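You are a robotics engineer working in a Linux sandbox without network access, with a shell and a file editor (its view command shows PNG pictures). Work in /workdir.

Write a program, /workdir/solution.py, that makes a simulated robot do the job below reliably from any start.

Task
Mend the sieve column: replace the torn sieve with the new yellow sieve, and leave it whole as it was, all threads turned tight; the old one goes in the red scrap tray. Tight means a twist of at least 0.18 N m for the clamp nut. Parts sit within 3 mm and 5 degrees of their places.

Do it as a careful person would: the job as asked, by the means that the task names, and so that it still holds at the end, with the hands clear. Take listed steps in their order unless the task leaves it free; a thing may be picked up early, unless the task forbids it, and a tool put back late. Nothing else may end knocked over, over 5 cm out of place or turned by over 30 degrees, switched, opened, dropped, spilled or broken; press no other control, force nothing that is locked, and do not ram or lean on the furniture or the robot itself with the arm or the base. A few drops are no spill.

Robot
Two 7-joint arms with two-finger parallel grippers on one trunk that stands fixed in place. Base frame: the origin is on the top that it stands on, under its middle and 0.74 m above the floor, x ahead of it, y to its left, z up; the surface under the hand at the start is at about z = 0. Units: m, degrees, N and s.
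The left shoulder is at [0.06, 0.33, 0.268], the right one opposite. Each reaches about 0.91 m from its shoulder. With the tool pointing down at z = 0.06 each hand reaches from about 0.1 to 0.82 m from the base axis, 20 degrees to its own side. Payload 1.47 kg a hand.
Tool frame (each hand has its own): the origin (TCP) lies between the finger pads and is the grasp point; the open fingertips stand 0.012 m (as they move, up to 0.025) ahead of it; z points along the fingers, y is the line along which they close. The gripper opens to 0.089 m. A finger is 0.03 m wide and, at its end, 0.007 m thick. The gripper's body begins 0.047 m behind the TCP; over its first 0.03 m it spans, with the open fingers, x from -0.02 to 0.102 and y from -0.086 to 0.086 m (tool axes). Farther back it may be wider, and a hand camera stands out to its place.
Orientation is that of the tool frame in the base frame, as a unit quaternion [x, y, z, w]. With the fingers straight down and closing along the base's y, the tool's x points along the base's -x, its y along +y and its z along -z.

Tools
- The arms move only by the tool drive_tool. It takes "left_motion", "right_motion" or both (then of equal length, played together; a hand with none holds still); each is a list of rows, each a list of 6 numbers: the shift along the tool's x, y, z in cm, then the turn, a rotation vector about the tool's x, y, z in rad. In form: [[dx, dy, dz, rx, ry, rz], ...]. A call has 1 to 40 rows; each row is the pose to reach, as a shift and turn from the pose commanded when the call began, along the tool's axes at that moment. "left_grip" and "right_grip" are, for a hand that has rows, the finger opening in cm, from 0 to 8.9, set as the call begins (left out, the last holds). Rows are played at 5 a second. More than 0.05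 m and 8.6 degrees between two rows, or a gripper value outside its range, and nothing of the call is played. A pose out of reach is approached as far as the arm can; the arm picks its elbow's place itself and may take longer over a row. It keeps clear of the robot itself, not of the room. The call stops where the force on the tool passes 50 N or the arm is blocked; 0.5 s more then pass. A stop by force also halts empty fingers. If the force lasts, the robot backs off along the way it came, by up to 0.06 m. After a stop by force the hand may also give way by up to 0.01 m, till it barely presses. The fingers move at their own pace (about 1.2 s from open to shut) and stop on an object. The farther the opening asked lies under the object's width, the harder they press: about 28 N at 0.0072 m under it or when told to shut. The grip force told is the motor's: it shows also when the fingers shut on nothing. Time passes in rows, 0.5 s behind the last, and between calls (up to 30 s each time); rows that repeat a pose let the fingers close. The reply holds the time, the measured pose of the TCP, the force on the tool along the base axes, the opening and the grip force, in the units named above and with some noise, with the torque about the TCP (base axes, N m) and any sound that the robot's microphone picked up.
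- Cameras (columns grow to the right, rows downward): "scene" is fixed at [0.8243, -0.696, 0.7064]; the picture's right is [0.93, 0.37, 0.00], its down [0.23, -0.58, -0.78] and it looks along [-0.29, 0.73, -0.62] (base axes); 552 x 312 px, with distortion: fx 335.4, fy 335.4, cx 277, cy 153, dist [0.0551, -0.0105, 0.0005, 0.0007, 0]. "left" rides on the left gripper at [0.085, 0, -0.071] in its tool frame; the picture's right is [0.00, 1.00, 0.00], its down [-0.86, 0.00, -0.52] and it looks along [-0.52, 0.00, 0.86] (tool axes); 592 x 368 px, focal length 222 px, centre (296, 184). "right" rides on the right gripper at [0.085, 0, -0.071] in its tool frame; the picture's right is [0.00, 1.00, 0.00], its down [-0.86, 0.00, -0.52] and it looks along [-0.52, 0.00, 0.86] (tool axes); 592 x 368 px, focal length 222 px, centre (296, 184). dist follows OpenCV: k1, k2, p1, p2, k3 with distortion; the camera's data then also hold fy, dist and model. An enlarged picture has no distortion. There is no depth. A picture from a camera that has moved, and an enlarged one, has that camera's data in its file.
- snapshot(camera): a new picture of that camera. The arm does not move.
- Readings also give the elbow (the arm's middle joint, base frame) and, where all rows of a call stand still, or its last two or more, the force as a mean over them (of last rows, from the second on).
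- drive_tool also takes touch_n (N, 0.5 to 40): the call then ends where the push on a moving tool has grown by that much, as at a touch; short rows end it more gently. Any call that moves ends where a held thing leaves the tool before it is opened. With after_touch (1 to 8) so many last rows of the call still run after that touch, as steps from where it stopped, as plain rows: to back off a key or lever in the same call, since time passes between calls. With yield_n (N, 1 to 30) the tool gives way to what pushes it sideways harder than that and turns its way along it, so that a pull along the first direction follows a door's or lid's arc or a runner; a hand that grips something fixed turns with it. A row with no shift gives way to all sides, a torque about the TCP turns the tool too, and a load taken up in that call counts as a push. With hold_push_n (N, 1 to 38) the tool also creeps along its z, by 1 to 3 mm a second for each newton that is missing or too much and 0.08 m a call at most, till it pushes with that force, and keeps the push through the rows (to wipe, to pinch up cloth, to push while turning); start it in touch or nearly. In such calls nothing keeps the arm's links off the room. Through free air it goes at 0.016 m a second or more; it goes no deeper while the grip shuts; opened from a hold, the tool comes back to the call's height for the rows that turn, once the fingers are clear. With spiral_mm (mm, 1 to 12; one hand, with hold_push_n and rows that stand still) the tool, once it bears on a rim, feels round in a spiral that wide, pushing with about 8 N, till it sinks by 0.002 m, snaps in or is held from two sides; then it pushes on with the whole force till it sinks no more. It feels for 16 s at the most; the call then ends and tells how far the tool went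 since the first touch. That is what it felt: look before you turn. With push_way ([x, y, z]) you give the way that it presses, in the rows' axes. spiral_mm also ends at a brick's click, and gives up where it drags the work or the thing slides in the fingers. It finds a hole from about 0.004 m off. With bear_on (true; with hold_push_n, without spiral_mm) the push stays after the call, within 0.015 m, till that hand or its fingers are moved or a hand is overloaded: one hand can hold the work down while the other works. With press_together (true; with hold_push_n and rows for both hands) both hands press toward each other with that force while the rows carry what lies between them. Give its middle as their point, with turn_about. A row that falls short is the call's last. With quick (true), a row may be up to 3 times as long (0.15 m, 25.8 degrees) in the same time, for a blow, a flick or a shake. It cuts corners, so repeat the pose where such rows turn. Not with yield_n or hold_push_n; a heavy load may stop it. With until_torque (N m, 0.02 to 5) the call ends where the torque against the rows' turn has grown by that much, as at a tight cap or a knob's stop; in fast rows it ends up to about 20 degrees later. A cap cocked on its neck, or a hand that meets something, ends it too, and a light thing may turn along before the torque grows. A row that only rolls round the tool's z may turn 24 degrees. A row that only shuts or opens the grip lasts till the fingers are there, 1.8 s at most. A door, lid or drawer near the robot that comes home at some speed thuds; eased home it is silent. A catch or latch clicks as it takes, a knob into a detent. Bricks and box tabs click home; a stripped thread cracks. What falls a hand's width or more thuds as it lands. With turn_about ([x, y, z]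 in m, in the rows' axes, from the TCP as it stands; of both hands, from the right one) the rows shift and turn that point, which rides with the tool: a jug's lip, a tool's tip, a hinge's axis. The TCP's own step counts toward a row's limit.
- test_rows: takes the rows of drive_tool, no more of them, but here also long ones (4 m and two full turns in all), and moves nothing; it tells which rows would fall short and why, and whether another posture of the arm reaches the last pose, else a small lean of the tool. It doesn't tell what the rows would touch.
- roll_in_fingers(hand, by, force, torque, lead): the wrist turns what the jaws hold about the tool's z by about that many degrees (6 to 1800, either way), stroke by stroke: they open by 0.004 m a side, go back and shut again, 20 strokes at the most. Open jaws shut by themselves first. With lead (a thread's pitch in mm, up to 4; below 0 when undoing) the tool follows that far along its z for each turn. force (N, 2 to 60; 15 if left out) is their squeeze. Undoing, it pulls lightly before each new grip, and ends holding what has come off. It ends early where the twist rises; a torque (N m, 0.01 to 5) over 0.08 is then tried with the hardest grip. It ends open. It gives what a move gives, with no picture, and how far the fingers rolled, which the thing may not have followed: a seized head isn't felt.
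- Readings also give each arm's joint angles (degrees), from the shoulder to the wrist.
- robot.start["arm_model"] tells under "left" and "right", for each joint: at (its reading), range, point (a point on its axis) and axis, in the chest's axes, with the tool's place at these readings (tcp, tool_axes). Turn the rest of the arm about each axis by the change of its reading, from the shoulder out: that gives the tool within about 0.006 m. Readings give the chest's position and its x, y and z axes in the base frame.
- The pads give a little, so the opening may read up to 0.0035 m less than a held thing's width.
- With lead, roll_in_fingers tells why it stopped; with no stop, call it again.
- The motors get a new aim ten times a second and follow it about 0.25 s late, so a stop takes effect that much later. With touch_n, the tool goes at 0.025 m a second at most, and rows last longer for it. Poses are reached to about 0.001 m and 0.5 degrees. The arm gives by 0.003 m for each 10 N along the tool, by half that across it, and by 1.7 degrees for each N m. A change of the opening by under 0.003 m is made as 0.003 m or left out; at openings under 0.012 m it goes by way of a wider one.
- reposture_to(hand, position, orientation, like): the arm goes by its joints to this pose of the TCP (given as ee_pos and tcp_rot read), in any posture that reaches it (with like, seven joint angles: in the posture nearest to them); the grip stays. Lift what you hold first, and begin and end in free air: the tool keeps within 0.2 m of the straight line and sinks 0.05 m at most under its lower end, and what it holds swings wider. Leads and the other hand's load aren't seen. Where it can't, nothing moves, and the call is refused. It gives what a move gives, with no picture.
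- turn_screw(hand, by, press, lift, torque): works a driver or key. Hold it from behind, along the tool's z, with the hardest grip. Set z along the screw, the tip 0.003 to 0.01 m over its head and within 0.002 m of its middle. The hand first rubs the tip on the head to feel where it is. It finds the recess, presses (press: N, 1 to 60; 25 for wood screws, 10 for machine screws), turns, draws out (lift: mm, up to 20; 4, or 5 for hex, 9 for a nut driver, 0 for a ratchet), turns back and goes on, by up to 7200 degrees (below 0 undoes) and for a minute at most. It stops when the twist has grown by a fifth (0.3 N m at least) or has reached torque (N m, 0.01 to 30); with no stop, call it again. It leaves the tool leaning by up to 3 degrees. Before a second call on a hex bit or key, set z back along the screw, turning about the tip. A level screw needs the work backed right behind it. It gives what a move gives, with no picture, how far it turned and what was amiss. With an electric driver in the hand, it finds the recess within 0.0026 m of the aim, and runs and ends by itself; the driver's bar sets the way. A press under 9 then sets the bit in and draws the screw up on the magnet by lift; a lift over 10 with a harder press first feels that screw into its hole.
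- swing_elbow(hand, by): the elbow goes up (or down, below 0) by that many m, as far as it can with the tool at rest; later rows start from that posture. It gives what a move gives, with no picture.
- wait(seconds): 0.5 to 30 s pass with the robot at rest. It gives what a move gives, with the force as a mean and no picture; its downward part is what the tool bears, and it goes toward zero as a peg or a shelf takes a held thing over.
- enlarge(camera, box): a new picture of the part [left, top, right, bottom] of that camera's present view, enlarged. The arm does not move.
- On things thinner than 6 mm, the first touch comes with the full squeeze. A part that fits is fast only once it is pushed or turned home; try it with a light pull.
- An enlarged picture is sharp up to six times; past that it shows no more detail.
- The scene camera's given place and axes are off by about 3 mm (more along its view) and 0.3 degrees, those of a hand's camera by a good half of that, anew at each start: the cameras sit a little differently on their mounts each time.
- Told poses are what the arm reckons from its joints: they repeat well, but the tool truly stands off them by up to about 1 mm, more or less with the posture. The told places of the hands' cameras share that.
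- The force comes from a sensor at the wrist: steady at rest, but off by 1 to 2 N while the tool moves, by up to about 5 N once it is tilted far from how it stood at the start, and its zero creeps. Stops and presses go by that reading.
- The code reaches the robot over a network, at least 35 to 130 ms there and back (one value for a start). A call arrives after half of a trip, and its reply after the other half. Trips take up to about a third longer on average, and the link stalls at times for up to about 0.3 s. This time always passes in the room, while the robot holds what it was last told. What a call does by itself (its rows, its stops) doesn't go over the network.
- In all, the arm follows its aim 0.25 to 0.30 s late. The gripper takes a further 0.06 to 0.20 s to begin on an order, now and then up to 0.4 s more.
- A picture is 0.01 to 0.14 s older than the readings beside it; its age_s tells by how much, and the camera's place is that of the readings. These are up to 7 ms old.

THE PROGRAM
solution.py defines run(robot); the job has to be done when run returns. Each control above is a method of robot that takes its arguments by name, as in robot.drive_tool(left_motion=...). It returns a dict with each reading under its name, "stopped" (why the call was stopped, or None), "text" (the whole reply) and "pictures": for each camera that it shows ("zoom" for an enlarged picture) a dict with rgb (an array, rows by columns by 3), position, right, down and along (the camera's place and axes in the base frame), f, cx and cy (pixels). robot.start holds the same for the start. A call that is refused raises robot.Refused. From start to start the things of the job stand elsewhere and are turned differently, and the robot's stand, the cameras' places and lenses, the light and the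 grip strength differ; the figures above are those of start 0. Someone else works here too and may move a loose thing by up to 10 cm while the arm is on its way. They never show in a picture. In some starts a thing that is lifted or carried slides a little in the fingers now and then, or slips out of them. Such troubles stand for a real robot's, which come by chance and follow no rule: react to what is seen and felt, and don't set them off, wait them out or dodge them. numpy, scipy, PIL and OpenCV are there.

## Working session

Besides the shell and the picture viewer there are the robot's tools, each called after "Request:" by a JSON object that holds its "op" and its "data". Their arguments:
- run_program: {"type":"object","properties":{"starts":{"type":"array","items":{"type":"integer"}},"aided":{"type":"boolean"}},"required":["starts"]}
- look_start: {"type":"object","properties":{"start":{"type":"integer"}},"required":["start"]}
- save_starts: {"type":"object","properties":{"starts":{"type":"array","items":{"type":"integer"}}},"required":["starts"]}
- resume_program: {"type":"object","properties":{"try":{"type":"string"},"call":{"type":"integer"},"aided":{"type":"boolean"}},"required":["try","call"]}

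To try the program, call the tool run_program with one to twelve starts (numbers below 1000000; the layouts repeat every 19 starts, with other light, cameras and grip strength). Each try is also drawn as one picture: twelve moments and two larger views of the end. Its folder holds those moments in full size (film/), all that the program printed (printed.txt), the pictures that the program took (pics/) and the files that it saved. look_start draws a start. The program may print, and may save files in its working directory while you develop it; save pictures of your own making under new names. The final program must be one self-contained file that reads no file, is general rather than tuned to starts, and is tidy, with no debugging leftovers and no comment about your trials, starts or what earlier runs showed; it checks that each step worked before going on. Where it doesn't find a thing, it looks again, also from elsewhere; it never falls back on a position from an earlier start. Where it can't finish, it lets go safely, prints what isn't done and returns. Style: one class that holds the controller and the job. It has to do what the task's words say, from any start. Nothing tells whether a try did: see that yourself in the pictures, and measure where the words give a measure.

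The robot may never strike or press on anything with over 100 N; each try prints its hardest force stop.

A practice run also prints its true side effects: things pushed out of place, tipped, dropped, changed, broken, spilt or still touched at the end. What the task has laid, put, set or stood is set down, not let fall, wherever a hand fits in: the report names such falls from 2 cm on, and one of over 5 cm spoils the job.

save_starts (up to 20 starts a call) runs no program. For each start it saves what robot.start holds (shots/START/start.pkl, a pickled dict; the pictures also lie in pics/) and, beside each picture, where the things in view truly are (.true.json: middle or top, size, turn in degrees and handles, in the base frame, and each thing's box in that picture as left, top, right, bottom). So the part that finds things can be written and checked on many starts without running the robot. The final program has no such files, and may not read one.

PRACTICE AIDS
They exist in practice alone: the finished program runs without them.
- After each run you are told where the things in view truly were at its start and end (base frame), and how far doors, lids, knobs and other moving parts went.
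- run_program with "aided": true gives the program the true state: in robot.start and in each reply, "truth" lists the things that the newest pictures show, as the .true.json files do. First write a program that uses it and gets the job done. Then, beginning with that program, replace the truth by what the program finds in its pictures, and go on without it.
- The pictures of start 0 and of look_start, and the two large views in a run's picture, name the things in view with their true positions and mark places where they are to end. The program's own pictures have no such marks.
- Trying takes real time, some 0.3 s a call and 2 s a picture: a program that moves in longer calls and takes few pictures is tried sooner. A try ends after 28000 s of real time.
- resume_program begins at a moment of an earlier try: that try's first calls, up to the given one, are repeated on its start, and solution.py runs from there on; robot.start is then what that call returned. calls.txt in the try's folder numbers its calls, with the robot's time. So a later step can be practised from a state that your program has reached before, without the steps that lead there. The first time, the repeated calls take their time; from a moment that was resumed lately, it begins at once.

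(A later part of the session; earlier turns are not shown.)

View /workdir/runs/022_start44/film.png

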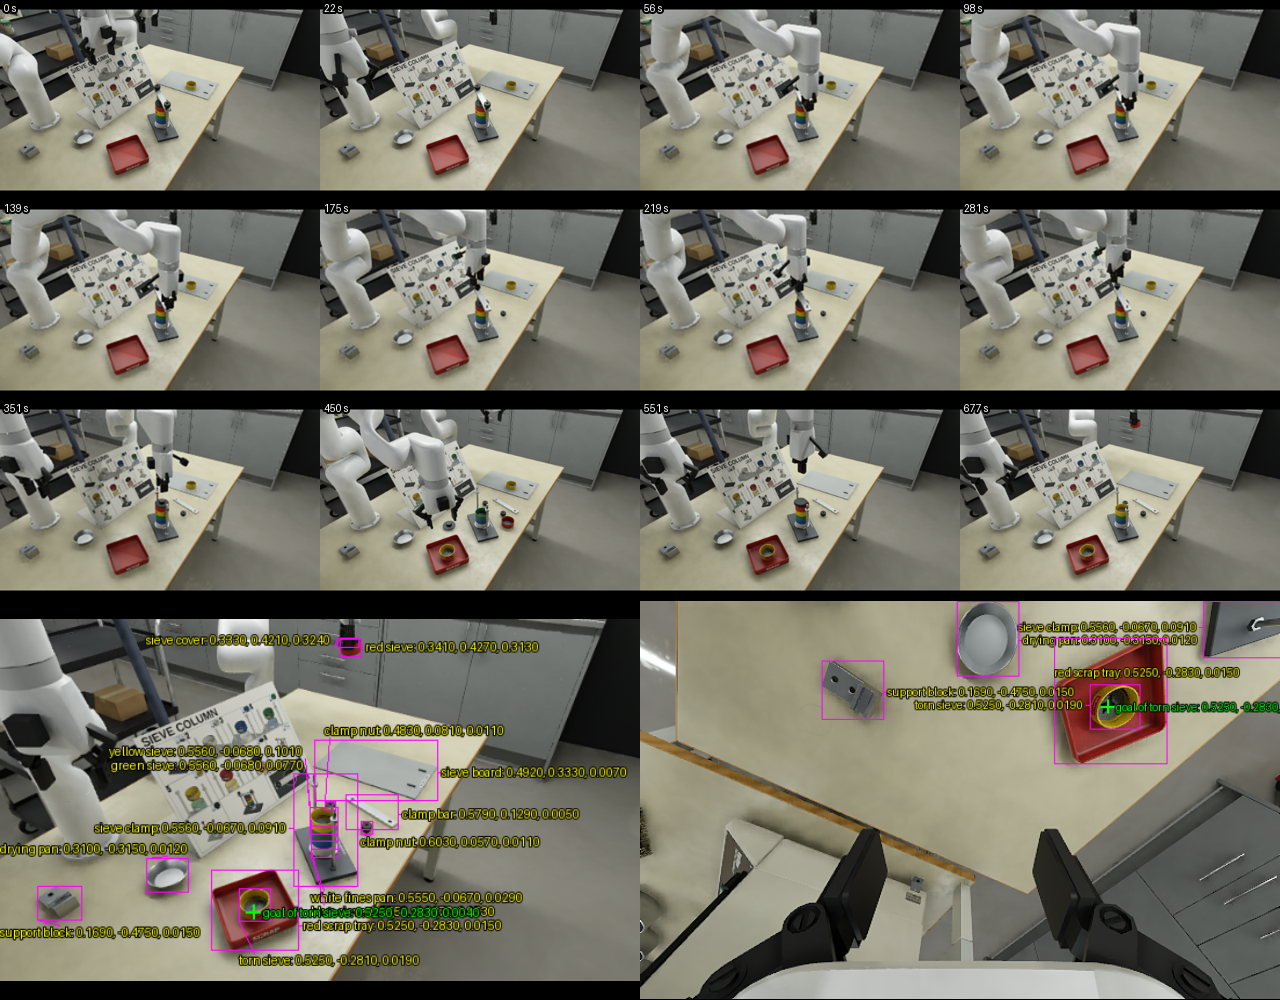

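```bash
cd /workdir; sed -n 305,580p p2.py
```

```text
            self.aim = self.tool()
            self.drive(self.line(self.aim, goal) + [goal])
        if norm((self.tool() - goal)[:3, 3]) > .006:
            raise RuntimeError('the hand fell short of its goal')

    def withdraw(self):
        side = SIDES[self.hand]
        if norm(self.aim[:3, 3] - REST[self.hand]) > .01:
            winding = np.clip(self.winding(self.aim), 180 - side * 60 - 80, 180 - side * 60 + 80)
            self.travel(pointing_down(REST[self.hand], self.bearing(REST[self.hand]) + winding))

    def use(self, hand):
        if hand != self.hand:
            self.withdraw()
            self.hand = hand

    # ------------------------------------------------------------ looking

    def view_of(self, picture, camera):
        hands = [(gripper(self.opening(hand))[:7 if hand == camera else None], self.tool(hand)) for hand in SHOULDERS]
        return make_view(picture, camera, self.mounts.get(camera, np.zeros(6)), hands)

    def snapshot(self, camera=None):
        camera = camera or self.hand
        return self.view_of(self.robot.snapshot(camera=camera)['pictures'][camera], camera)

    def close_ups(self, points, radius):
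        """Enlarged pictures by the working hand of those of the points that it has in view."""
        lens, views = self.lenses[self.hand], []
        for local in apply(inverse(self.tool() @ self.cameras[self.hand]), points):
            centre = to_pixels(lens, local)
            if local[2] < .02 or (centre < 0).any() or (centre > lens.size).any():
                continue
            half = np.clip(radius * lens.f[0] * norm(local) / local[2] ** 2, 31, lens.size[1] / 2) * lens.size / lens.size[1]
            centre = centre.clip(half, lens.size - half)
            box_ = np.r_[centre - half, centre + half].round().astype(int).tolist()
            views.append(self.view_of(self.robot.enlarge(camera=self.hand, box=box_)['pictures']['zoom'], self.hand))
        return views

    def past(self, views, *seen):
        """The views, knowing that all things but these may stand in the way."""
        others = [(thing.shape, thing.T) for thing in self.things(*seen)]
        return [SimpleNamespace(**{**vars(view), 'blockers': view.blockers + others, 'open': None}) for view in views]

    def pictures_of(self, part):
        if part.kind == 'bar':
            return [self.snapshot()] + self.close_ups(apply(part.T, [(-ROD, 0, .01), (ROD, 0, .01)]), .022)
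        low, high = part.skin.min(0), part.skin.max(0)
        return self.close_ups(apply(part.T, [(low + high) / 2]), .012 + high[0])

    def pictures_of_clamp(self):
        return [self.snapshot()] + self.close_ups(apply(self.clamp.T, [(-ROD, 0, .175), (ROD, 0, .175)]), .022)

    def hover_over(self, point, yaws=None, back=0., above=.04, opening=None):
        """Brings the hand over a point, or `back` short of it, clear of everything and with the point in sight."""
        yaws = tool_yaw(self.aim) + np.arange(0, 360, 15) if yaws is None else yaws
        others = [thing for thing in self.things() if distance(thing.shape, apply(inverse(thing.T), [point]))[0] > .007]
        options = []
        for yaw, rise, short in product(yaws, (0, .02, .05, .09, .14, .2), (0, .045, .09)):
            T = pointing_down(point + (above + rise) * UP - short * pose(yaw=yaw)[:3, 0], yaw)
            if self.reachable(T):
                options.append((abs(self.winding(T) - self.winding(self.aim)) / 500 + 4 * abs(short - back)
                                + T[2, 3] + abs(T[2, 3] - self.aim[2, 3]) / 2, T))

        def gap_of(T):
            sight = np.array([point, (T @ self.cameras[self.hand])[:3, 3]])
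            blind = any(hidden(thing.shape, local[:1], local[1], .006)[0]
                        for thing in others for local in [apply(inverse(thing.T), sight)])
            return min(self.clearance([T], max(self.opening(), opening or 0)), .002 if blind else 1)

        goal = self.cheapest(options, gap_of)
        if goal is None:
            raise RuntimeError('the camera finds no place to look from')
        self.travel(goal, opening)

    # ------------------------------------------------------------ finding the things

    def place_clamp(self, T):
        for part in self.parts:
            if part.seated:
                part.T = T @ inverse(self.clamp.T) @ part.T
        self.clamp.T, self.clamp.lost = T, False

    def assembly(self):
        """The clamp with what sits on it: as one shape, and as a list of things."""
        seated = [part for part in self.parts if part.seated]
        shapes = [moved(part.shape, (inverse(self.clamp.T) @ part.T)[:3, 3]) for part in seated]
        return sum(shapes, BASE), [self.clamp] + seated

    @staticmethod
    def best_turn(views, shape, position, yaws, radius):
        """The pose near a position at which the pictures' edges bear the shape out best."""
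        shifts = grid((-radius, radius + 1e-6), (-radius, radius + 1e-6), .004).reshape(-1, 3)
        support = np.array([sum(edge_support(view, shape, pose(position, yaw), shifts, .004) for view in views)
                            for yaw in yaws])
        yaw, shift = np.unravel_index(support.argmax(), support.shape)
        return pose(position + shifts[shift], yaws[yaw])

    @staticmethod
    def likeliest(chance, least):
        return TABLE.reshape(-1, 3)[chance.argmax()] if chance.max() > least else None

    def find_clamp(self, views):
        place = self.likeliest(sum(column_chance(view, TABLE) for view in views), .3)
        if place is None:
            return False
        shape, members = self.assembly()
        views = self.past(views, *members)
        T = self.best_turn(views, shape, place, heading(self.clamp.T[:3, 0]) + np.arange(-90, 90, 4), .012)
        T, quality, _ = fit([v for v in views if v.camera != 'scene'], shape, T, [.01, .01, 0, 0, 0, .1], .006)
        if quality > .35:
            self.place_clamp(T)
        return quality > .35

    def find_tray(self, views):
        views = self.past(views, self.tray)
        place = self.likeliest(sum(patch_chance(view, 'red', TABLE, .055, .11, .02) for view in views), .6)
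        starts = [] if place is None else [self.best_turn(views, TRAY, place, np.arange(0, 90, 5), .024)]
        poses = [fit(views, TRAY, T, [.01, .01, 0, 0, 0, .1], .006)[0] for T in starts + [self.tray.T] if T is not None]
        shares = [np.array([red_floor(view, T) for view in views]) for T in poses]
        if not poses or np.max(shares) < .8:
            return False
        self.tray.T, self.tray.lost = poses[np.argmax([(share ** 4).sum() for share in shares])], False
        return True

    def find_new_sieve(self, views):
        place = self.likeliest(sum(patch_chance(view, 'yellow', TABLE, .027, .05, .025)
                                   * (lookup(open_pixels(view), project(view, TABLE + .02 * UP)) > .5)
                                   for view in self.past(views, self.new)), .4)
        if place is not None:
            self.new.T, self.new.lost = pose(place + .004 * UP), False
        return place is not None

    def map_ground(self, views):
        """Marks the bare table round the clamp, all level ground, and what stands between that and the robot."""
        def near(thing, gap):
            return (distance(thing.shape, apply(inverse(thing.T), TABLE.reshape(-1, 3) + .008 * UP)) < gap
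                    ).reshape(self.table.shape)

        for view in self.past(views):
            patches = ndimage.label(plain_ground(view, TABLE))[0]
            for known, seeds in ((self.table, near(self.clamp, .04)), (self.ground, near(self.new, .05))):
                votes = np.bincount(patches[seeds | known], minlength=patches.max() + 1)
                known |= (patches > 0) & (votes[patches] > 60)
        self.ground |= self.table | (norm(TABLE - self.tray.T[:3, 3], axis=-1) < .07)
        for thing in self.things():
            self.ground |= near(thing, .03)
        before_ground = np.logical_or.accumulate(self.ground[::-1])[::-1]
        tall = ndimage.binary_opening(before_ground & ~self.ground, iterations=7)
        self.tall_distance, self.edge_distance = depth_into(~tall), depth_into(before_ground)

    def survey(self):
        """Finds the column, the tray and the new sieve, and maps the table."""
        self.clamp.T = pose(yaw=90)
        for part in self.parts[1:]:
            part.T, part.seated, part.label_known = self.clamp.T @ part.seat, True, True
        views = [self.view_of(picture, camera) for camera, picture in self.robot.start['pictures'].items()]
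        for self.hand, side in SIDES.items():
            self.roll(side * self.joints()[6] / 2)
        for stations in ([(.47, .24, 40), (.5, .16, 200)], [(.55, .1, 100), (.45, .4, 280)]):
            for self.hand, side in SIDES.items():
                for x, y, winding in stations:
                    position = np.array([x, side * y, .32])
                    self.travel(pointing_down(position, self.bearing(position) + side * winding), .06)
                    views.append(self.snapshot())
                self.withdraw()
            views.append(self.snapshot('scene'))
            if self.find_clamp(views):
                for part in self.parts[1:]:
                    part.lost = False
                if self.find_tray(views) and self.find_new_sieve(views):
                    self.map_ground([view for view in views if view.camera != 'scene'])
                    return
        raise RuntimeError('the column, the tray or the new sieve is not to be seen')

    def calibrate(self):
        """Looks at the clamp from both sides, which tells how the hand's camera really sits."""
        for _ in range(2):
            shape, members = self.assembly()
            top = self.clamp.T[:3, 3] + .2 * UP
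            sides = [heading(self.clamp.T[:3, 0]) + side for side in (90, -90)]
            ahead = abs(wrap(sides[0] - self.bearing(top), 180))
            sides = [yaw + max(0, WINDING[0] + 5 - ahead) * np.sign(wrap(sides[0] - self.bearing(top), 180)) for yaw in sides]
            views = []
            for yaw in sorted(sides, key=lambda yaw: abs((yaw - self.bearing(top)) % 360 - self.winding(self.aim))):
                self.hover_over(top, [yaw])
                views += self.pictures_of_clamp()
            views = self.past(views, *members)
            T, quality, mount = fit(views, shape, self.clamp.T, [.01, .01, 0, 0, 0, .05], .008, np.zeros(6))
            if quality > .55:
                if not self.mounts:
                    T = self.facing_front(views, T)
                self.mounts[self.hand] = mount
                self.place_clamp(T)
                return
            self.find_clamp([self.snapshot(), self.snapshot('scene')])
        raise RuntimeError('the clamp is not where it seemed to be')

    @staticmethod
    def facing_front(views, T):
        """The clamp's pose turned so that the sieves' labels face its -y."""
        votes = sum(label_votes(view, T @ pose(z * UP)) for view in views for z in (.038, .062, .11))
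        return T if votes[250:290].sum() >= votes[70:110].sum() else T @ pose(yaw=180)

    def measure_clamp(self):
        for _ in range(2):
            views = self.pictures_of_clamp()
            T, quality, _ = fit(self.past(views, self.clamp), BASE, self.clamp.T, [.004, .004, 0, 0, 0, .03])
            if quality > .5:
                self.place_clamp(T)
                return
            if not self.find_clamp([views[0], self.snapshot('scene')]):
                break
        raise RuntimeError('the clamp is not where it was')

    def measure(self, part):
        """Fits the part's pose to new pictures. Returns whether it is there."""
        def fitted(T):
            return fit(views, part.shape, T, np.r_[.01, .01, .004, .05 * np.array(part.turns)], .006, pivot=T)[:2]

        views = self.past(self.pictures_of(part), part)
        T, quality = fitted(part.T)
        for by in circle(.008, 0, 6) if quality < .7 else []:
            other = fitted(shifted(part.T, by))
            T, quality = other if other[1] > quality + .03 else (T, quality)
        if quality > .5:
            self.settle(part, T, quality, views)
        return quality > .5

    def settle(self, part, T, quality, views):
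        """Takes the pose as the part's, or the level one if that fits about as well."""
        if tilt(T) < 12:
            level, as_good, _ = fit(views, part.shape, levelled(T), [.002, .002, .002, 0, 0, .1 * part.turns[2]], .0025)
            T = level if as_good > quality - .07 or tilt(T) < 2 else T
        part.T, part.lost = T, False
        self.judge_seat(part)

    def judge_seat(self, part):
        local = inverse(self.clamp.T @ part.seat) @ part.T
        part.seated = bool(norm(local[:2, 3]) < .003 and -.002 < local[2, 3] < part.rest + .0025 and tilt(local) < 4
                           and (part.kind != 'bar' or abs(wrap(heading(local[:3, 0]), 180)) < 2))

    def measure_hold(self):
        """Fits how the load sits in the fingers to new pictures. Returns whether it was seen."""
        part = self.load
        views = self.past(self.pictures_of(part), part)
        T, quality, _ = fit(views, part.shape, part.T, [.003, .0005, .004, .005, .005, .005], .005, pivot=self.tool())
        for sunk, pitch in product((0, .006, .012, .018), (0, -12, 12, -24, 24)) if quality < .7 else [(0, 0)]:
            other = fit(views, part.shape, self.tool() @ pose(sunk * UP) @ turned(ACROSS, pitch) @ self.hold,
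                        [.004, .0005, .005, .02, .15, .02], .005, pivot=self.tool())[:2]
            T, quality = other if other[1] > quality + .05 else (T, quality)
        if quality > .45:
            part.T, self.hold = T, inverse(self.tool()) @ T
        return quality > .45

    def read_label(self, part):
        """Looks round the sieve for its label, and turns the sieve's pose so that the label faces -y."""
        votes = np.zeros(360)
        window = np.clip((LABEL + 1.5 - np.abs(wrap(np.arange(360) - np.arange(360)[:, None]))) / 3, 0, 1)
        top = part.T[:3, 3] + .03 * UP
        facing = heading(part.T[:3, 1]) if part.label_known else tool_yaw(self.aim)
        for _ in range(5):
            self.hover_over(top, self.nearest_yaw(top, facing) + np.array([0, -10, 10]), .045)
            if not self.measure(part):
                raise RuntimeError(f'the {part.name} has moved')
            votes += label_votes(self.past(self.pictures_of(part), part)[0], part.T)
            label = (window @ votes).argmax()
            if (window @ votes)[label] > LABEL:
                break
            unseen = (window @ (votes == 0)).argmax()
            facing = heading(part.T[:3, 0]) + 180 + (label if (window @ votes)[label] > 5 else unseen)
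        if (window @ votes)[label] > 5:
            part.T = part.T @ pose(yaw=label + 90)
        part.label_known = True

    def nearest_yaw(self, position, yaw):
```

```bash
cd /workdir; sed -n 580,835p p2.py
```

```text
    def nearest_yaw(self, position, yaw):
        """The yaw nearest to this one that the wrist can take there."""
        bearing = self.bearing(position)
        return bearing + np.clip((yaw - bearing) % 360, WINDING[0] + 1, WINDING[1] - 1)

    def locate(self, part):
        """Looks at the part where it should be. Returns whether it is there."""
        top = middle(part) * (1, 1, 0) + heights(part)[1] * UP
        if norm((self.aim[:3, 3] - top)[:2]) > .015 or not .02 < self.aim[2, 3] - top[2] < .14 \
                or self.opening() < part.width + .01:
            self.hover_over(top, opening=part.width + .018)
        if top[2] > .08:
            self.measure_clamp()
        if not self.measure(part):
            self.lose(part)
        return not part.lost

    def locate_tray(self):
        self.use(self.best_hand(self.tray.T[:3, 3] + .26 * UP))
        views, yaws = [], None
        for above in (.2, .25, .25):
            self.hover_over(self.tray.T[:3, 3], yaws, above=above)
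            views += [self.snapshot(), self.snapshot('scene')]
            if self.find_tray(views):
                return
            yaws = tool_yaw(self.aim) + np.arange(90, 271, 15)
        raise RuntimeError('the scrap tray is not to be seen')

    # ------------------------------------------------------------ searching for what is lost

    @staticmethod
    def likely_poses(part, views, turns, spots, blur):
        """For each of the part's attitudes and each cluster of spots under it, the best pose with its support."""
        results = []
        clusters = np.unique((spots - spots.min(0)) // .08, axis=0, return_inverse=True)[1].ravel()
        for cluster in range(clusters.max() + 1):
            centre = spots[clusters == cluster].mean(0)
            shifts = spots[clusters == cluster] - centre
            near = [view for view in views if (np.abs(project(view, centre) / view.size - .5) < .55).all()]
            for T in (shifted(turn, centre) for turn in turns if near):
                support = [edge_support(view, part.shape, T, shifts, blur) * painted(view, part, T, shifts) for view in near]
                support = np.sort(support, 0)[-2:].sum(0) / 2
                results.append((support.max(), shifted(T, shifts[support.argmax()])))
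        return sorted(results, key=lambda result: -result[0])

    def try_pose(self, part, views, start):
        """The part's pose as fitted from this start, and how well the views bear it out."""
        T, quality, _ = fit(views, part.shape, start, np.r_[[.006] * 3, .2 * np.array(part.turns)], .005, pivot=start)
        taken = any(norm(middle(other) - middle(part, T)) < .012 for other in self.parts if not other.lost)
        if taken or heights(part, T)[0] < -.03 * min(norm((view.T - T)[:3, 3]) for view in views):
            return start, 0.
        return T, quality * np.mean([painted(view, part, T) for view in views])

    def suspects(self, part, views):
        """Poses on the ground and on the column at which the views show something like the part, the best first."""
        def nearness(T):
            return 1 / (1 + norm((middle(part, T) - middle(part))[:2]))

        ground = ndimage.binary_dilation(self.ground, iterations=8) & (self.tall_distance > -.02) & (self.edge_distance > 0)
        top = max([heights(other)[1] for other in self.parts if other.seated and other.kind != 'nut'] + [.092])
        aloft = apply(self.clamp.T, block((.08 if part.kind == 'nut' else .03, .03, .03), .006) + top * UP)
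        turns = attitudes(part, part.lies, range(0, 180, 5) if part.kind == 'bar' else range(0, 360, 60))
        masked = [unexplained(view, self.things()) for view in views]
        results = [result for spots in (TABLE[::2, ::2][ground[::2, ::2]] + .003 * UP, aloft)
                   for result in self.likely_poses(part, masked, turns, spots, .005) if result[0] > .08]
        starts = [self.clamp.T @ part.seat]
        for _, T in sorted(results, key=lambda result: -result[0] * nearness(result[1])):
            alike = sum(norm(middle(part, T) - middle(part, other)) < .03 and abs(tilt(T) - tilt(other)) < 9 for other in starts)
            if len(starts) < 70 and alike < (4 if part.kind == 'bar' else 2):
                starts.append(T)
        views = self.past([view for view in views if view.camera != 'scene'])
        results = [self.try_pose(part, views, T) for T in starts]
        return [T for T, quality in sorted(results, key=lambda result: -result[1] * nearness(result[0])) if quality > .25]

    def recognise(self, part, views, guess):
        """The pose near the guess that fits the part to the views best, and how well."""
        if part.kind == 'bar':
            turns = attitudes(part, range(-18, 19, 6), heading(guess[:3, 0]) + np.arange(-6, 7, 3))
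        else:
            turns = attitudes(part, range(15, 180, 15), range(0, 360, 30)) + attitudes(part, part.lies, range(15, 360, 30))
        spots = block((.016, .016, .012), .004) + middle(part, guess) * (1, 1, 0) + heights(part, guess)[0] * UP
        starts = [T for _, T in self.likely_poses(part, views, turns, spots[spots[:, 2] > -.005], .003)]
        starts = [guess] + starts[4:8] + sum(([T for T in starts if round(tilt(T) / 45) == band][:4] for band in range(5)), [])
        views = self.past(views)
        return max((self.try_pose(part, views, T) for T in starts), key=lambda result: result[1])

    def confirm(self, part, guess):
        """Looks closely from two sides at a suspect. Returns whether it is the part."""
        self.use(self.best_hand(middle(part, guess) + .09 * UP))
        views, yaws = [], None
        for least in (.33, .52 if part.kind == 'bar' else .6):
            self.hover_over(middle(part, guess), yaws, above=.08, opening=.075)
            views += self.close_ups([middle(part, guess)], .03 + part.skin[:, 0].max())
            guess, quality = self.recognise(part, views, guess)
            if quality < least:
                return False
            yaws = tool_yaw(self.aim) + np.arange(90, 271, 15)
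        turn = heading((inverse(guess) @ part.T)[:3, 0])
        guess = guess @ pose(yaw=turn - wrap(turn, 180) * part.turns[2])
        self.settle(part, guess, quality, self.past(views))
        return True

    def search(self, part):
        """Looks for a lost part from above: round where it was last seen, then all over the table."""
        self.call('wait', seconds=2)
        last, seen = middle(part), []
        stations = [np.array([x, y, 0]) for x, y in ((.55, 0), (.45, -.2), (.45, .2), (.55, -.42), (.55, .42))]
        for station in [last] + sorted(stations, key=lambda station: norm(station - last)):
            station = np.r_[np.clip(station[:2], (.42, -.5), (.58, .5)), .23]
            self.use(self.best_hand(station + .04 * UP))
            views = [self.snapshot('scene')]
            for winding in (60, 180, 300)[::1 if self.winding(self.aim) < 180 else -1]:
                self.hover_over(station, [self.bearing(station) + winding], opening=.075)
                views.append(self.snapshot())
            suspects = [T for T in self.suspects(part, views) if sum(norm(middle(part, T) - place) < .025 for place in seen) < 2
                        and max(self.spare_reach(hand, middle(part, T) + .03 * UP) for hand in SIDES) > 0]
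            for _ in range(3):
                if suspects:
                    seen.append(middle(part, suspects[0]))
                    if self.confirm(part, suspects[0]):
                        self.map_ground(views[1:])
                        return
                    suspects = [T for T in suspects if norm(middle(part, T) - seen[-1]) > .025]
        raise LookupError(f'the {part.name} is not to be found')

    # ------------------------------------------------------------ planning

    def grasps(self, part):
        """Tool poses that hold an upright part."""
        yaws = (0, 180) if part.kind == 'bar' else heading(self.clamp.T[:3, 0]) - heading(part.T[:3, 0]) + np.arange(0, 360, 15)
        return [part.T @ pointing_down((part.tip + fingertip(part.width)) * UP, yaw) for yaw in yaws]

    @staticmethod
    def before(grasp):
        """Where the hand comes from; a leaning hand comes from farther off, to get under overhangs."""
        return grasp @ pose((-.045 if tilt(grasp) > 170 else -.07) * UP)

    def gap_on_way(self, part, grasp, opening):
        """The least gap for the hand on its way down to the grasp."""
        before = self.before(grasp)
        poses = [grasp, (grasp + before) / 2] + [shifted(before, rise * UP) for rise in np.arange(0, .21 - before[2, 3], .03)]
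        return self.clearance(poses[:3 if tilt(grasp) > 170 else None] + [before], opening, part)

    def free_spots(self, part, near, hands, count=4, apart=.03):
        """Poses for the part on the bare table, in reach of these hands, the best first."""
        bare = self.table.copy()
        for thing in self.things(part):
            corners = cv2.convexHull(cells(apply(thing.T, thing.skin)).astype(np.int32))
            bare &= cv2.fillConvexPoly(np.ones(bare.shape, np.uint8), corners, 0) > 0
        room = depth_into(bare)
        places = TABLE[::3, ::3][room[::3, ::3] > .02]
        places = places[[min(self.spare_reach(hand, p + .12 * UP) for hand in hands) > .02 for p in places]]
        costs = norm((places - near)[:, :2], axis=1) + 2 * (.1 - lookup(self.tall_distance, cells(places))).clip(0) \
            + (.12 - lookup(self.edge_distance, cells(places))).clip(0)
        radius, spots = part.skin[:, 1].max(), []
        for yaw in range(0, 180, 15) if part.kind == 'bar' else [0]:
            spine = apply(pose(yaw=yaw), np.outer(np.linspace(-1, 1, 9), (part.skin[:, 0].max() - radius, 0, 0)))
            gaps = lookup(room, cells(places[:, None] + spine)).min(1) - radius
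            spots += [(cost + 5 * max(0, .04 - gap), pose(place, yaw))
                      for cost, place, gap in zip(costs, places, gaps) if gap > .008]
        chosen = []
        for _, T in sorted(spots, key=lambda pair: pair[0]):
            if all(norm((T - other)[:3, 3]) > apart for other in chosen):
                chosen.append(T)
            if len(chosen) == count:
                break
        return chosen

    def spins(self, part, T):
        """The poses at T that do equally well for the part."""
        return [T @ pose(yaw=yaw) for yaw in range(0, 360, 180 if part.kind == 'bar' else 15)]

    def plan(self, part, goals):
        """Chooses a grasp and one of the goals, the earlier the better, so that the hand has room at both."""
        options, gaps = [], {}
        for grasp in self.grasps(part) if tilt(part.T) < 20 else []:
            if not self.reachable(grasp):
                continue
            for rank, goal in goals:
                there = goal @ inverse(part.T) @ grasp
                if self.reachable(there):
                    turns = abs(self.winding(grasp) - self.winding(self.aim)) + 2 * abs(self.winding(there) - self.winding(grasp))
                    options.append((.05 * rank + turns / 1500, (grasp, there, goal)))

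        def gap_at(T):
            key = T.round(4).tobytes()
            if key not in gaps:
                gaps[key] = self.gap_on_way(part, T, part.width + .018)
            return gaps[key]

        choice = self.cheapest(options, lambda option: min(gap_at(option[0]), gap_at(option[1])), 0)
        return choice and (choice[0], choice[2])

    def ways_to_turn(self, part, stages):
        """Grasps across a part that lies anyhow, each with an attitude to let it go in, the best first."""
        starts = self.spins(part, part.T)
        if part.kind != 'bar':
            flat = part.T @ pose(yaw=heading(-part.T[2, :2]))
            starts = [T for T in self.spins(part, flat)[::2] if abs(T[2, 1]) < .2]
        tip, floor, ways = fingertip(part.girth), min(heights(part)[0], .01), []
        bites = np.array(list(product(np.arange(-.012, .0121, .002), [0], np.arange(.003, .0111, .002))))
        corners = bites[:, None] + [(-.015, 0, 0), (.015, 0, 0)]
        for start, (penalty, pitch), sign in product(starts, stages, (1, -1)):
            now = np.degrees(np.arctan2(-start[2, 0], start[2, 2]))
            end = lying(part, sign * pitch, 0)
            for lean in range(LEAN[0], LEAN[1] + 1, 5):
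                later = lean + wrap(sign * pitch - now)
                if not LEAN[0] <= later <= LEAN[1] or (sign < 0 and pitch % 180 == 0):
                    continue
                tips = pose(part.waist * UP) @ turned(ACROSS, 180 + lean - now)
                below = (.0015 - apply(end @ tips, corners)[..., 2].min(1)).clip(0)
                costs = 40 * (below - np.minimum(bites[:, 2], .015 - np.abs(bites[:, 0]))) - 2 * bites[:, 2]
                costs[(apply(start @ tips, corners)[..., 2].min(1) < floor + .0012) | (below > .005)] = np.inf
                if costs.min() < np.inf:
                    hold = tips @ pose(bites[costs.argmin()] - tip * UP)
                    strain = sum(max(a / LEAN[0], a / LEAN[1]) ** 2 for a in (lean, later)) / 8
                    ways.append((penalty + costs.min() + strain + abs(self.winding(start @ hold) - 180) / 2000,
                                 start, start @ hold, shifted(end, below[costs.argmin()] * UP)))
        return [way[1:] for way in sorted(ways, key=lambda way: way[0])]

    def plan_turn(self, part, spots, stages):
        """Chooses how to take a part that lies anyhow, and where to let it go; the robot checks the whole way."""
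        def gap_at(T):
            return self.clearance([shifted(T, rise * UP) for rise in (0, .03, .06, .1, .14)], part.girth + .018, part)

        for start, grasp, end in self.ways_to_turn(part, stages):
            if not self.reachable(grasp) or self.gap_on_way(part, grasp, part.girth + .018) < .001:
                continue
            hold = inverse(grasp) @ start
            goals = [(rank, pose(spot[:3, 3], yaw + heading(spot[:3, 0])) @ end) for rank, spot in enumerate(spots)
                     for yaw in range(0, 360, 180 if part.kind == 'bar' else 30)]
            options = [(.04 * rank + abs(self.winding(T @ inverse(hold)) - self.winding(grasp)) / 500, T)
                       for rank, T in goals if self.reachable(T @ inverse(hold))]
            for _ in range(3):
                goal = self.cheapest(options, lambda T: gap_at(T @ inverse(hold)), .004)
                if goal is None:
                    break
                if self.can_follow(grasp, goal @ inverse(hold), part, hold):
                    part.T = start
                    return grasp, goal
                options = [(cost, T) for cost, T in options if angle_between(T, goal) > 40]
        raise RuntimeError(f'the hand has no room to take the {part.name}')

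    def can_follow(self, grasp, there, part, hold):
        """Whether the arm can go to the grasp and carry the part on from it."""
        try:
            before = self.before(grasp)
            path = self.along(self.route(self.aim, before, part.girth + .018) + [grasp]
                              + self.route(before, shifted(there, .036 * UP), part.girth, part, hold) + [there], .04)
            rows = self.rows(path[::-(len(path) // 40 + 1)][::-1])
            return 'every row is in reach' in self.robot.test_rows(**rows)['text']
        except (RuntimeError, self.robot.Refused):
            return False

    # ------------------------------------------------------------ handling
```

```bash
cd /workdir; cat p1.py
```

```text
"""Mends the sieve column: takes the clamp apart, swaps the torn sieve, builds it up again."""
from collections import namedtuple
from itertools import product
from types import SimpleNamespace

import cv2
import numpy as np
from scipy import ndimage
from scipy.spatial.transform import Rotation

norm = np.linalg.norm
AHEAD, ACROSS, UP = np.eye(3)
FINEST = .0009                             # the last search width of an edge fit
MOUNT_ERROR = [.002] * 3 + [.004] * 3      # how far a hand camera may sit off its told pose


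# ---------------------------------------------------------------- poses (4 x 4 matrices)

def pose(position=(0, 0, 0), yaw=0.):
    T = np.eye(4)
    T[:3, :3] = Rotation.from_euler('z', yaw, degrees=True).as_matrix()
    T[:3, 3] = position
    return T


def turned(axis, degrees):
    T = np.eye(4)
    T[:3, :3] = Rotation.from_rotvec(np.radians(degrees) * np.array(axis, float)).as_matrix()
    return T


def small_move(d):
    """The pose of a shift d[:3] and a rotation vector d[3:]."""
    T = np.eye(4)
    T[:3, :3] = cv2.Rodrigues(np.array(d[3:6], float))[0]
    T[:3, 3] = d[:3]
    return T


def shifted(T, by):
    moved = T.copy()
    moved[:3, 3] += by
    return moved


def inverse(T):
    inv = np.eye(4)
    inv[:3, :3] = T[:3, :3].T
    inv[:3, 3] = -T[:3, :3].T @ T[:3, 3]
    return inv


def apply(T, points):
    return np.asarray(points) @ T[:3, :3].T + T[:3, 3]


def heading(v):
    return np.degrees(np.arctan2(v[1], v[0]))


def wrap(degrees, period=360.):
    return (degrees + period / 2) % period - period / 2


def tilt(T):
    return np.degrees(np.arccos(np.clip(T[2, 2], -1, 1)))


def angle_between(A, B):
    return np.degrees(np.arccos(np.clip((np.trace(A[:3, :3].T @ B[:3, :3]) - 1) / 2, -1, 1)))


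def swing(a, b):
    """The rotation vector of the shortest turn from direction a to direction b."""
    axis = np.cross(a, b)
    return axis / (norm(axis) + 1e-12) * np.arctan2(norm(axis), a @ b)


def levelled(T, up=UP):
    """The pose turned the shortest way till its z points up."""
    return shifted(small_move(np.r_[0, 0, 0, swing(T[:3, 2], up)]) @ shifted(T, -T[:3, 3]), T[:3, 3])


def pointing_down(position, yaw, lean=(0, 0, 0)):
    """A tool pose whose camera looks toward `yaw`, leaned by a rotation vector."""
    return shifted(small_move(np.r_[0, 0, 0, lean]) @ pose(yaw=yaw) @ np.diag([-1., 1, -1, 1]), position)


def tool_yaw(T):
    return heading(-levelled(T, -UP)[:3, 0])


# ---------------------------------------------------------------- shapes (lists of solids)

Solid = namedtuple('Solid', 'centre half bore sharp', defaults=[True])


def box(x, y, z):
    low, high = np.array([x, y, z], float).T
    return Solid((low + high) / 2, (high - low) / 2, None)


def tube(radius, low, high, bore=0., x=0.):
    return Solid(np.array([x, 0., (low + high) / 2]), np.array([radius, radius, (high - low) / 2]), bore)


def ring(radius, z, x=0.):
    """A circular edge with no body."""
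    return tube(radius, z, z, radius, x)


def filler(*sizes):
    """A tube that takes up room but shows no edges."""
    return tube(*sizes)._replace(sharp=False)


def moved(shape, by):
    return [s._replace(centre=s.centre + by) for s in shape]


def skin(shape, spacing=.006):
    """Points all over the shape, for clearance checks."""
    return np.vstack([outline([s], s.centre + (1, 0, 0), spacing)[0] for s in shape])


def gripper(opening):
    """The hand in the tool frame: the two fingers first, then the body, the camera and the wrist."""
    tip = fingertip(opening)
    half = opening / 2
    fingers = [box((-.016, .016), sorted((side * half, side * (half + thick))), (tip - back, tip - front))
               for thick, front, back in ((.007, 0, .016), (.013, .016, .055)) for side in (-1, 1)]
    links = [box((-.016, .016), sorted((side * half, side * (half + .042))), (-.075, tip - .05))
             for side in (-1, 1)]
    return fingers + links + [box((-.02, .02), (-.05, .05), (-.08, -.047)),
                              box((-.06, .04), (-.045, .045), (-.25, -.08)),
                              box((.068, .105), (-.021, .021), (-.105, -.058)),
                              box((.04, .09), (-.021, .021), (-.14, -.085))]


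def fingertip(opening):
    """How far the fingertips stand ahead of the TCP."""
    return float(np.interp(opening, (.028, .045, .06, .075, .089), (.025, .024, .021, .017, .012)))


def chord(p, d, radius):
    """Where the rays p + t d enter and leave an endless cylinder about z."""
    a = np.maximum((d[:, :2] ** 2).sum(1), 1e-12)
    b = (p[:, :2] * d[:, :2]).sum(1) / a
    square = b * b - ((p[:, :2] ** 2).sum(1) - radius ** 2) / a
    root = np.where(square > 0, np.sqrt(np.abs(square)), -1e3)
    return -b - root, -b + root


def hidden(shape, points, eye, grow):
    """Which points the shape, grown by so much, hides from the eye."""
    d = eye - points
    d[np.abs(d) < 1e-9] = 1e-9
    hit = np.zeros(len(points), bool)
    for s in shape:
        half = s.half + grow
        if s.half[2] == 0 or half.min() <= 0:
            continue
        p = points - s.centre
        t0, t1 = (-half - p) / d, (half - p) / d
        near, far = np.minimum(t0, t1).max(1).clip(0), np.maximum(t0, t1).min(1).clip(max=1)
        if s.bore is not None:
            enter, leave = chord(p, d, half[0])
            near, far = np.maximum(near, enter), np.minimum(far, leave)
        if s.bore:
            enter, leave = chord(p, d, s.bore - grow)
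            far = np.where((enter <= near) & (leave >= far), -1, far)
        hit |= near < far
    return hit


def distance(shape, points):
    """The distance of each point from the shape, below zero inside it."""
    best = np.full(len(points), np.inf)
    for s in shape:
        p = np.abs(points - s.centre)
        if s.bore is None:
            q = p - s.half
        else:
            r = np.hypot(p[:, 0], p[:, 1])
            q = np.c_[np.maximum(r - s.half[0], s.bore - r if s.bore else -1), p[:, 2] - s.half[2]]
        best = np.minimum(best, norm(q.clip(0), axis=1) + q.max(1).clip(max=0))
    return best


def outline(shape, eye, spacing=.002):
    """Points on the shape's edges and on its contours as seen from the eye, with their tangents."""
    points, tangents = [], []

    def line(a, b):
        n = int(np.clip(norm(b - a) / spacing, 2, 60))
        points.append(a + np.outer((np.arange(n) + .5) / n, b - a))
        tangents.append(np.tile((b - a) / norm(b - a), (n, 1)))

    for s in shape:
        if s.bore is None:
            for along, u, v in product(range(3), (-1, 1), (-1, 1)):
                line(*(s.centre + s.half * np.roll((end, u, v), along) for end in (-1, 1)))
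            continue
        for r, z in product(sorted({s.half[0], s.bore} - {0}), sorted({-s.half[2], s.half[2]})):
            a = np.linspace(0, 2 * np.pi, int(np.clip(2 * np.pi * r / spacing, 20, 90)), endpoint=False)
            points.append(s.centre + np.c_[r * np.cos(a), r * np.sin(a), np.full(len(a), z)])
            tangents.append(np.c_[-np.sin(a), np.cos(a), 0 * a])
        to_eye = (eye - s.centre)[:2]
        if s.half[2] > 0 and norm(to_eye) > s.half[0]:
            for a in np.arctan2(to_eye[1], to_eye[0]) + np.arccos(s.half[0] / norm(to_eye)) * np.array([-1, 1]):
                side = s.centre + s.half[0] * np.array([np.cos(a), np.sin(a), 0])
                line(side - s.half[2] * UP, side + s.half[2] * UP)
    return np.vstack(points), np.vstack(tangents)


ROD = .066          # half the distance between the rods
ROD_TIP = .183
BASE = [box((-.09, .09), (-.048, .048), (0, .01)), tube(.035, .01, .014)] \
    + [tube(.03, z, z + .024) for z in (.02, .044)] + [tube(.03, .068, .092, .0285)] \
    + [s for x in (-ROD, ROD) for s in (tube(.0034, .016, .152, x=x), tube(.008, .152, .159, x=x),
                                        tube(.004, .159, .1813, x=x), ring(.003, ROD_TIP, x))]
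SIEVE = [tube(.03, .006, .03, .0285), ring(.0285, .0076), ring(.026, 0)] + [ring(.0245, z) for z in (0, .0025, .0076)] \
    + [filler(.0287, .004, .0076, .0245), filler(.026, 0, .004, .0245), filler(.0247, .0018, .0025)]
COVER = [tube(.028, 0, .005), tube(.0298, .005, .0085), tube(.013, .0085, .022), ring(.012, .023)]
BAR = [box((-.0818, .0818), (-.0119, .0119), (0, .01))] \
    + [ring(.0056, z, x) for x in (-ROD, ROD) for z in (0, .01)]
NUT = [tube(.008, 0, .009), tube(.0138, .009, .02), ring(.0131, .021), ring(.0042, .021), ring(.0042, 0)]
TRAY = [box((-.07, .07), y, (0, .03)) for y in ((-.07, -.066), (.066, .07))] \
    + [box(x, (-.07, .07), (0, .03)) for x in ((-.07, -.066), (.066, .07))]


# ---------------------------------------------------------------- pictures

def make_view(picture, camera, mount, blockers):
    """A picture with its camera model; blockers are the (shape, pose) pairs that may hide things in it."""
    told = np.eye(4)
    u, _, vt = np.linalg.svd(np.array([picture['right'], picture['down'], picture['along']], float).T)
    told[:3, :3], told[:3, 3] = u @ vt, picture['position']
    rgb = np.asarray(picture['rgb'], np.float32)
    return SimpleNamespace(
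        camera=camera, told=told, T=told @ small_move(mount), blockers=blockers, rgb=rgb, blurs={}, masks={}, open=None,
        f=np.array([picture['f'], picture.get('fy', picture['f'])]), dist=picture.get('dist'),
        centre=np.array([picture['cx'], picture['cy']]) - .5, size=np.array(rgb.shape[1::-1]))


def to_pixels(view, local):
    """Pixel places of points given in the camera's frame."""
    xy = local[..., :2] / np.maximum(local[..., 2:], 1e-3)
    if view.dist is not None:
        k1, k2, p1, p2, k3 = view.dist
        x, y = np.moveaxis(xy.clip(-1.3, 1.3), -1, 0)
        r = x * x + y * y
        radial = 1 + r * (k1 + r * (k2 + r * k3))
        xy = np.stack([x * radial + 2 * p1 * x * y + p2 * (r + 2 * x * x),
                       y * radial + 2 * p2 * x * y + p1 * (r + 2 * y * y)], -1)
    return xy * view.f + view.centre


def project(view, points):
    return to_pixels(view, apply(inverse(view.T), points))


def in_sight(view, points, pixels, border=2):
    seen = ((pixels > border) & (pixels < view.size - 1 - border)).all(-1)
    for shape, T in view.blockers:
        back = inverse(T)
        seen[seen] = ~hidden(shape, apply(back, points[seen]), apply(back, view.T[:3, 3]), .001)
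    return seen


def lookup(image, pixels):
    """The image's values at these pixel places, interpolated."""
    flat = pixels.reshape(-1, 2).clip(-1e4, 1e4).astype(np.float32)
    grid = np.pad(flat, ((0, -len(flat) % 1024 or 1024), (0, 0))).reshape(-1, 1024, 2)
    values = cv2.remap(image, grid, None, cv2.INTER_LINEAR, borderMode=cv2.BORDER_REPLICATE)
    return values.reshape(grid.size // 2, -1)[:len(flat)].reshape(pixels.shape[:-1] + image.shape[2:])


def blurred(view, pixels):
    """The picture on a logarithmic scale, which brings out dark edges, blurred by about so much."""
    level = max(0, round(np.log2(pixels / .6)))
    if level not in view.blurs:
        view.blurs[level] = cv2.GaussianBlur(np.log(view.rgb + 30), (0, 0), .6 * 2 ** level)
    return view.blurs[level]


def visible_edges(view, shape, T, spacing=.002):
    """The shape's edge points that the view shows: in its own frame, as pixels, and their normals."""
    eye = apply(inverse(T), view.T[:3, 3])
    points, tangents = outline([s for s in shape if s.sharp], eye, spacing)
    world = apply(T, points)
    pixels = project(view, world)
    along = project(view, apply(T, points + 1e-4 * tangents)) - pixels
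    along /= norm(along, axis=1, keepdims=True) + 1e-12
    seen = in_sight(view, world, pixels) & ~hidden(shape, points, eye, -.0002)
    return points[seen], pixels[seen], np.c_[-along[:, 1], along[:, 0]][seen]


def match_edges(view, shape, T, reach):
    """Looks up to `reach` metres across each edge of the shape for the picture's edge there."""
    points, pixels, normals = visible_edges(view, shape, T)
    if len(points) < 4:
        return None
    scale = view.f[0] / apply(inverse(view.T) @ T, points)[:, 2]
    step = np.maximum(reach * scale / 8, .35)
    across = np.outer(step, np.arange(-9, 10))[:, :, None, None] * normals[:, None, None]
    sideways = np.outer(np.maximum(step, .8), (-1.5, 0, 1.5))[:, None, :, None] * normals[:, None, None, ::-1] * (1, -1)
    profile = lookup(blurred(view, .7 * np.median(step)), pixels[:, None, None] + across + sideways).mean(2)
    contrast = np.sqrt(((profile[:, 2:] - profile[:, :-2]) ** 2).mean(2)) / np.minimum(step, 1)[:, None]
    before, middle, after = contrast[:, :-2], contrast[:, 1:-1], contrast[:, 2:]
    offsets = np.arange(-7, 8)
    merit = ((middle >= before) & (middle > after)) * middle / (middle + .15) * np.exp(-offsets ** 2 / 50)
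    pick = np.arange(len(points)), merit.argmax(1)
    fine = (after - before)[pick] / (2 * (2 * middle - before - after)[pick] + 1e-9)
    offset = (offsets[pick[1]] + fine.clip(-.5, .5)) * step
    strength = np.clip((middle[pick] * (merit[pick] > 0) - .03) / .09, 0, 1)
    return SimpleNamespace(view=view, points=points, normals=normals, found=pixels + offset[:, None] * normals,
                           strength=strength, scale=scale, off=np.abs(offset))


def fit(views, shape, T, freedom, reach=.004, mount=None, pivot=None):
    """Moves the shape till its edges lie on those of the pictures.

    `freedom` tells how far it may be off along and about the axes of `pivot` (m, rad), by default the base
    axes at the shape. With `mount`, the error of the camera's mount is fitted too. Returns the pose, the share
    of the edges that were found, and the mount.
    """
    spread = np.r_[freedom, MOUNT_ERROR if mount is not None else np.zeros(6)]
    free = np.flatnonzero(spread)
    state = np.r_[np.zeros(6), mount if mount is not None else np.zeros(6)]
    pivot = pose(T[:3, 3]) if pivot is None else pivot

    def placed(x):
        return pivot @ small_move(x) @ inverse(pivot) @ T

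    def misses(x, matches):
        at = placed(x)
        cameras = (m.view.T if mount is None else m.view.told @ small_move(x[6:]) for m in matches)
        return np.concatenate([((to_pixels(m.view, apply(inverse(camera) @ at, m.points)) - m.found)
                                * m.normals).sum(1) for m, camera in zip(matches, cameras)])

    reaches = [reach] + [reach * .6 ** i for i in range(12) if reach * .6 ** i > FINEST] + [FINEST] * 2
    for now in reaches:
        matches = [m for m in (match_edges(v, shape, placed(state), now) for v in views) if m]
        if not matches:
            return T, 0., mount
        strength, scale = (np.concatenate([getattr(m, key) for m in matches]) for key in ('strength', 'scale'))
        noise = np.hypot(.3, scale * now / 6)
        miss = misses(state, matches) / noise
        slopes = np.array([(misses(state + 1e-6 * np.eye(12)[i], matches) / noise - miss) / 1e-6 for i in free]).T
        change = np.zeros(len(free))
        for _ in range(5):
            weight = .2 * strength / (1 + (miss + slopes @ change) ** 2 / 2)
            change = -np.linalg.solve((slopes.T * weight) @ slopes + np.diag(spread[free] ** -2.),
                                      (slopes.T * weight) @ miss + state[free] / spread[free] ** 2)
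        state[free] += change
        if mount is not None:
            for view in views:
                view.T = view.told @ small_move(state[6:])
    close = np.abs(misses(state, matches)) < np.hypot(.9, scale * .0005)
    return placed(state), float((strength * close).sum() / (len(close) + 4)), state[6:]


def edge_support(view, shape, T, shifts, blur):
    """How well the picture's edges, give or take `blur` metres, bear the shape out at each shift from T."""
    bare = SimpleNamespace(**{**vars(view), 'blockers': []})
    points, _, normals = visible_edges(bare, shape, T, .006)
    if len(points) < 10:
        return np.zeros(len(shifts))
    every = len(points) // 70 + 1
    world, normals = apply(T, points[::every]), normals[::every]
    span = max(1., blur * view.f[0] / norm(T[:3, 3] - view.T[:3, 3]))
    pixels = project(view, world + shifts[:, None])
    image = blurred(view, .7 * span)
    across, along = (norm(lookup(image, pixels + span * n) - lookup(image, pixels - span * n), axis=-1)
                     for n in (normals, normals[:, ::-1] * (1, -1)))
    support = np.clip(across - 1.5 * along - .03, 0, None)
    return (support / (support + .12) * (lookup(open_pixels(view), pixels) > .5)).mean(1)


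def open_pixels(view):
    """The picture's mask of what no known thing covers."""
    if view.open is None:
        view.open = np.ones(view.size[::-1], np.float32)
        for shape, T in view.blockers:
            for s in shape:
                local = apply(inverse(view.T) @ T, skin([s._replace(half=s.half + .001)], .01))
                if (local[:, 2] > .01).sum() > 3:
                    corners = to_pixels(view, local[local[:, 2] > .01]).clip(-3000, 3000).astype(np.int32)
                    cv2.fillConvexPoly(view.open, cv2.convexHull(corners), 0)
        view.open[[0, -1]] = view.open[:, [0, -1]] = 0
    return view.open


def unexplained(view, things):
    """The view with the edges of the known things masked out."""
    marks = np.zeros(view.size[::-1], np.uint8)
    for thing in things:
        columns, rows = visible_edges(view, thing.shape, thing.T, .001)[1].round().astype(int).T
        marks[rows, columns] = 1
    return SimpleNamespace(**{**vars(view), 'open': open_pixels(view) * (1 - cv2.dilate(marks, np.ones((4, 4))))})


def colour_mask(view, colour):
    if colour not in view.masks:
        r, g, b = np.moveaxis(cv2.GaussianBlur(view.rgb, (0, 0), .8) + 6, 2, 0)
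        view.masks[colour] = {'red': (r > 1.7 * g) & (r > 1.7 * b),
                              'yellow': (np.minimum(r, g) > 1.9 * b) & (r < 1.45 * g) & (g < 1.25 * r),
                              'green': (g > 1.4 * r) & (g > 1.15 * b),
                              'blue': (b > 1.6 * r) & (b > 1.15 * g),
                              'dark': (g < max(130, .85 * np.median(g))) & (np.abs(r - b) < 15 + .1 * g)
                              }[colour].astype(np.float32)
        view.masks[colour][[0, -1]] = view.masks[colour][:, [0, -1]] = 0
    return view.masks[colour]


def colour_share(view, colour, points):
    """The share of the points (last axis but one) that show the colour."""
    return lookup(colour_mask(view, colour), project(view, points)).mean(-1)


def grid(x, y, step):
    """Points on the table between these limits, as an array of rows (x) by columns (y) by 3."""
    return np.stack(np.meshgrid(np.arange(*x, step), np.arange(*y, step), [0.], indexing='ij'), -1)[:, :, 0]


def block(half, step):
    """Points that fill a box of these half sizes about the origin."""
    return step * np.array(list(product(*(range(-int(h / step), int(h / step) + 1) for h in half))), float)


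def circle(radius, z, count=12):
    a = np.linspace(0, 2 * np.pi, count, endpoint=False)
    return np.c_[radius * np.cos(a), radius * np.sin(a), np.full(count, z)]


def column_chance(view, places):
    """How much each place looks like the foot of the column, by the colours of its bands."""
    toward = (view.T[:3, 3] - places) * (1, 1, 0)
    toward /= norm(toward, axis=-1, keepdims=True)
    wall = np.stack([places + .03 * apply(pose(yaw=a), toward) for a in (-55, -25, 0, 25, 55)], -2)
    shares = [colour_share(view, colour, wall + z * UP)
              for colour, z in (('blue', .056), ('green', .08), ('yellow', .104), ('red', .128))]
    return np.mean(shares, 0) * (np.minimum(shares[0], shares[1]) > .05)


def patch_chance(view, colour, places, inner, outer, z):
    """How much each place looks like the middle of a patch of that colour and size."""
    inside = np.vstack([circle(inner * share, z) for share in (.5, 1)])
    return (colour_share(view, colour, places[..., None, :] + inside)
            - colour_share(view, colour, places[..., None, :] + circle(outer, z, 24)))


def red_floor(view, T):
    """Of what the view shows of the tray's floor, were the tray at T: the share that is red."""
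    points = apply(T, block((.065, .065, 0), .008) + .004 * UP)
    pixels = project(view, points)
    seen = in_sight(view, points, pixels)
    return lookup(colour_mask(view, 'red'), pixels)[seen].sum() / (seen.sum() + 10)


def painted(view, part, T, shifts=np.zeros((1, 3))):
    """For each shift from T: one where the view shows the part's colour, and less where it doesn't."""
    if part.colour is None:
        return np.ones(len(shifts))
    points = apply(T, np.vstack([circle(radius, z, 8) for radius, z in part.paint]))
    return np.clip(colour_share(view, part.colour, points + shifts[:, None]) / (.7 if part.colour == 'dark' else .4), .1, 1)


def label_votes(view, T):
    """For each degree round a sieve's wall: above zero where the view shows the label, below where it shows paint."""
    eye = apply(inverse(T), view.T[:3, 3])
    wall = apply(T, np.stack([circle(.0301, z, 360) for z in (.027, .0125, .0145, .0195, .0215)]))
    pixels = project(view, wall)
    rgb = lookup(cv2.GaussianBlur(view.rgb, (0, 0), 1), pixels)
    paint = 1 - rgb.min(-1) / (rgb.max(-1) + 5)
    seen = in_sight(view, wall, pixels).all(0) & (np.abs(wrap(np.arange(360) - heading(eye))) < 48)
    return seen * (paint[0] > .25) * (np.clip(1 - paint[1:].mean(0) / paint[0], .2, .8) - .5) / .3


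def slope(image):
    """How steeply the picture changes at each pixel."""
    return np.sqrt(sum((np.atleast_3d(cv2.Sobel(image, -1, *way)) ** 2).mean(2) for way in ((1, 0), (0, 1)))) / 8


def plain_ground(view, places):
    """Which of the places on the table the view shows with nothing on or before them."""
    soft = blurred(view, 2.4)
    plain = (slope(blurred(view, 1.2)) < .016) & (slope(soft[..., 2] - soft[..., 0]) < .004) & (open_pixels(view) > .5)
    plain = cv2.erode(plain.astype(np.float32), np.ones((3, 3)))
    seen = (lookup(plain, project(view, places)) > .5) & (norm(places - view.T[:3, 3], axis=-1) < .62)
    return ndimage.binary_erosion(seen, iterations=2)
```

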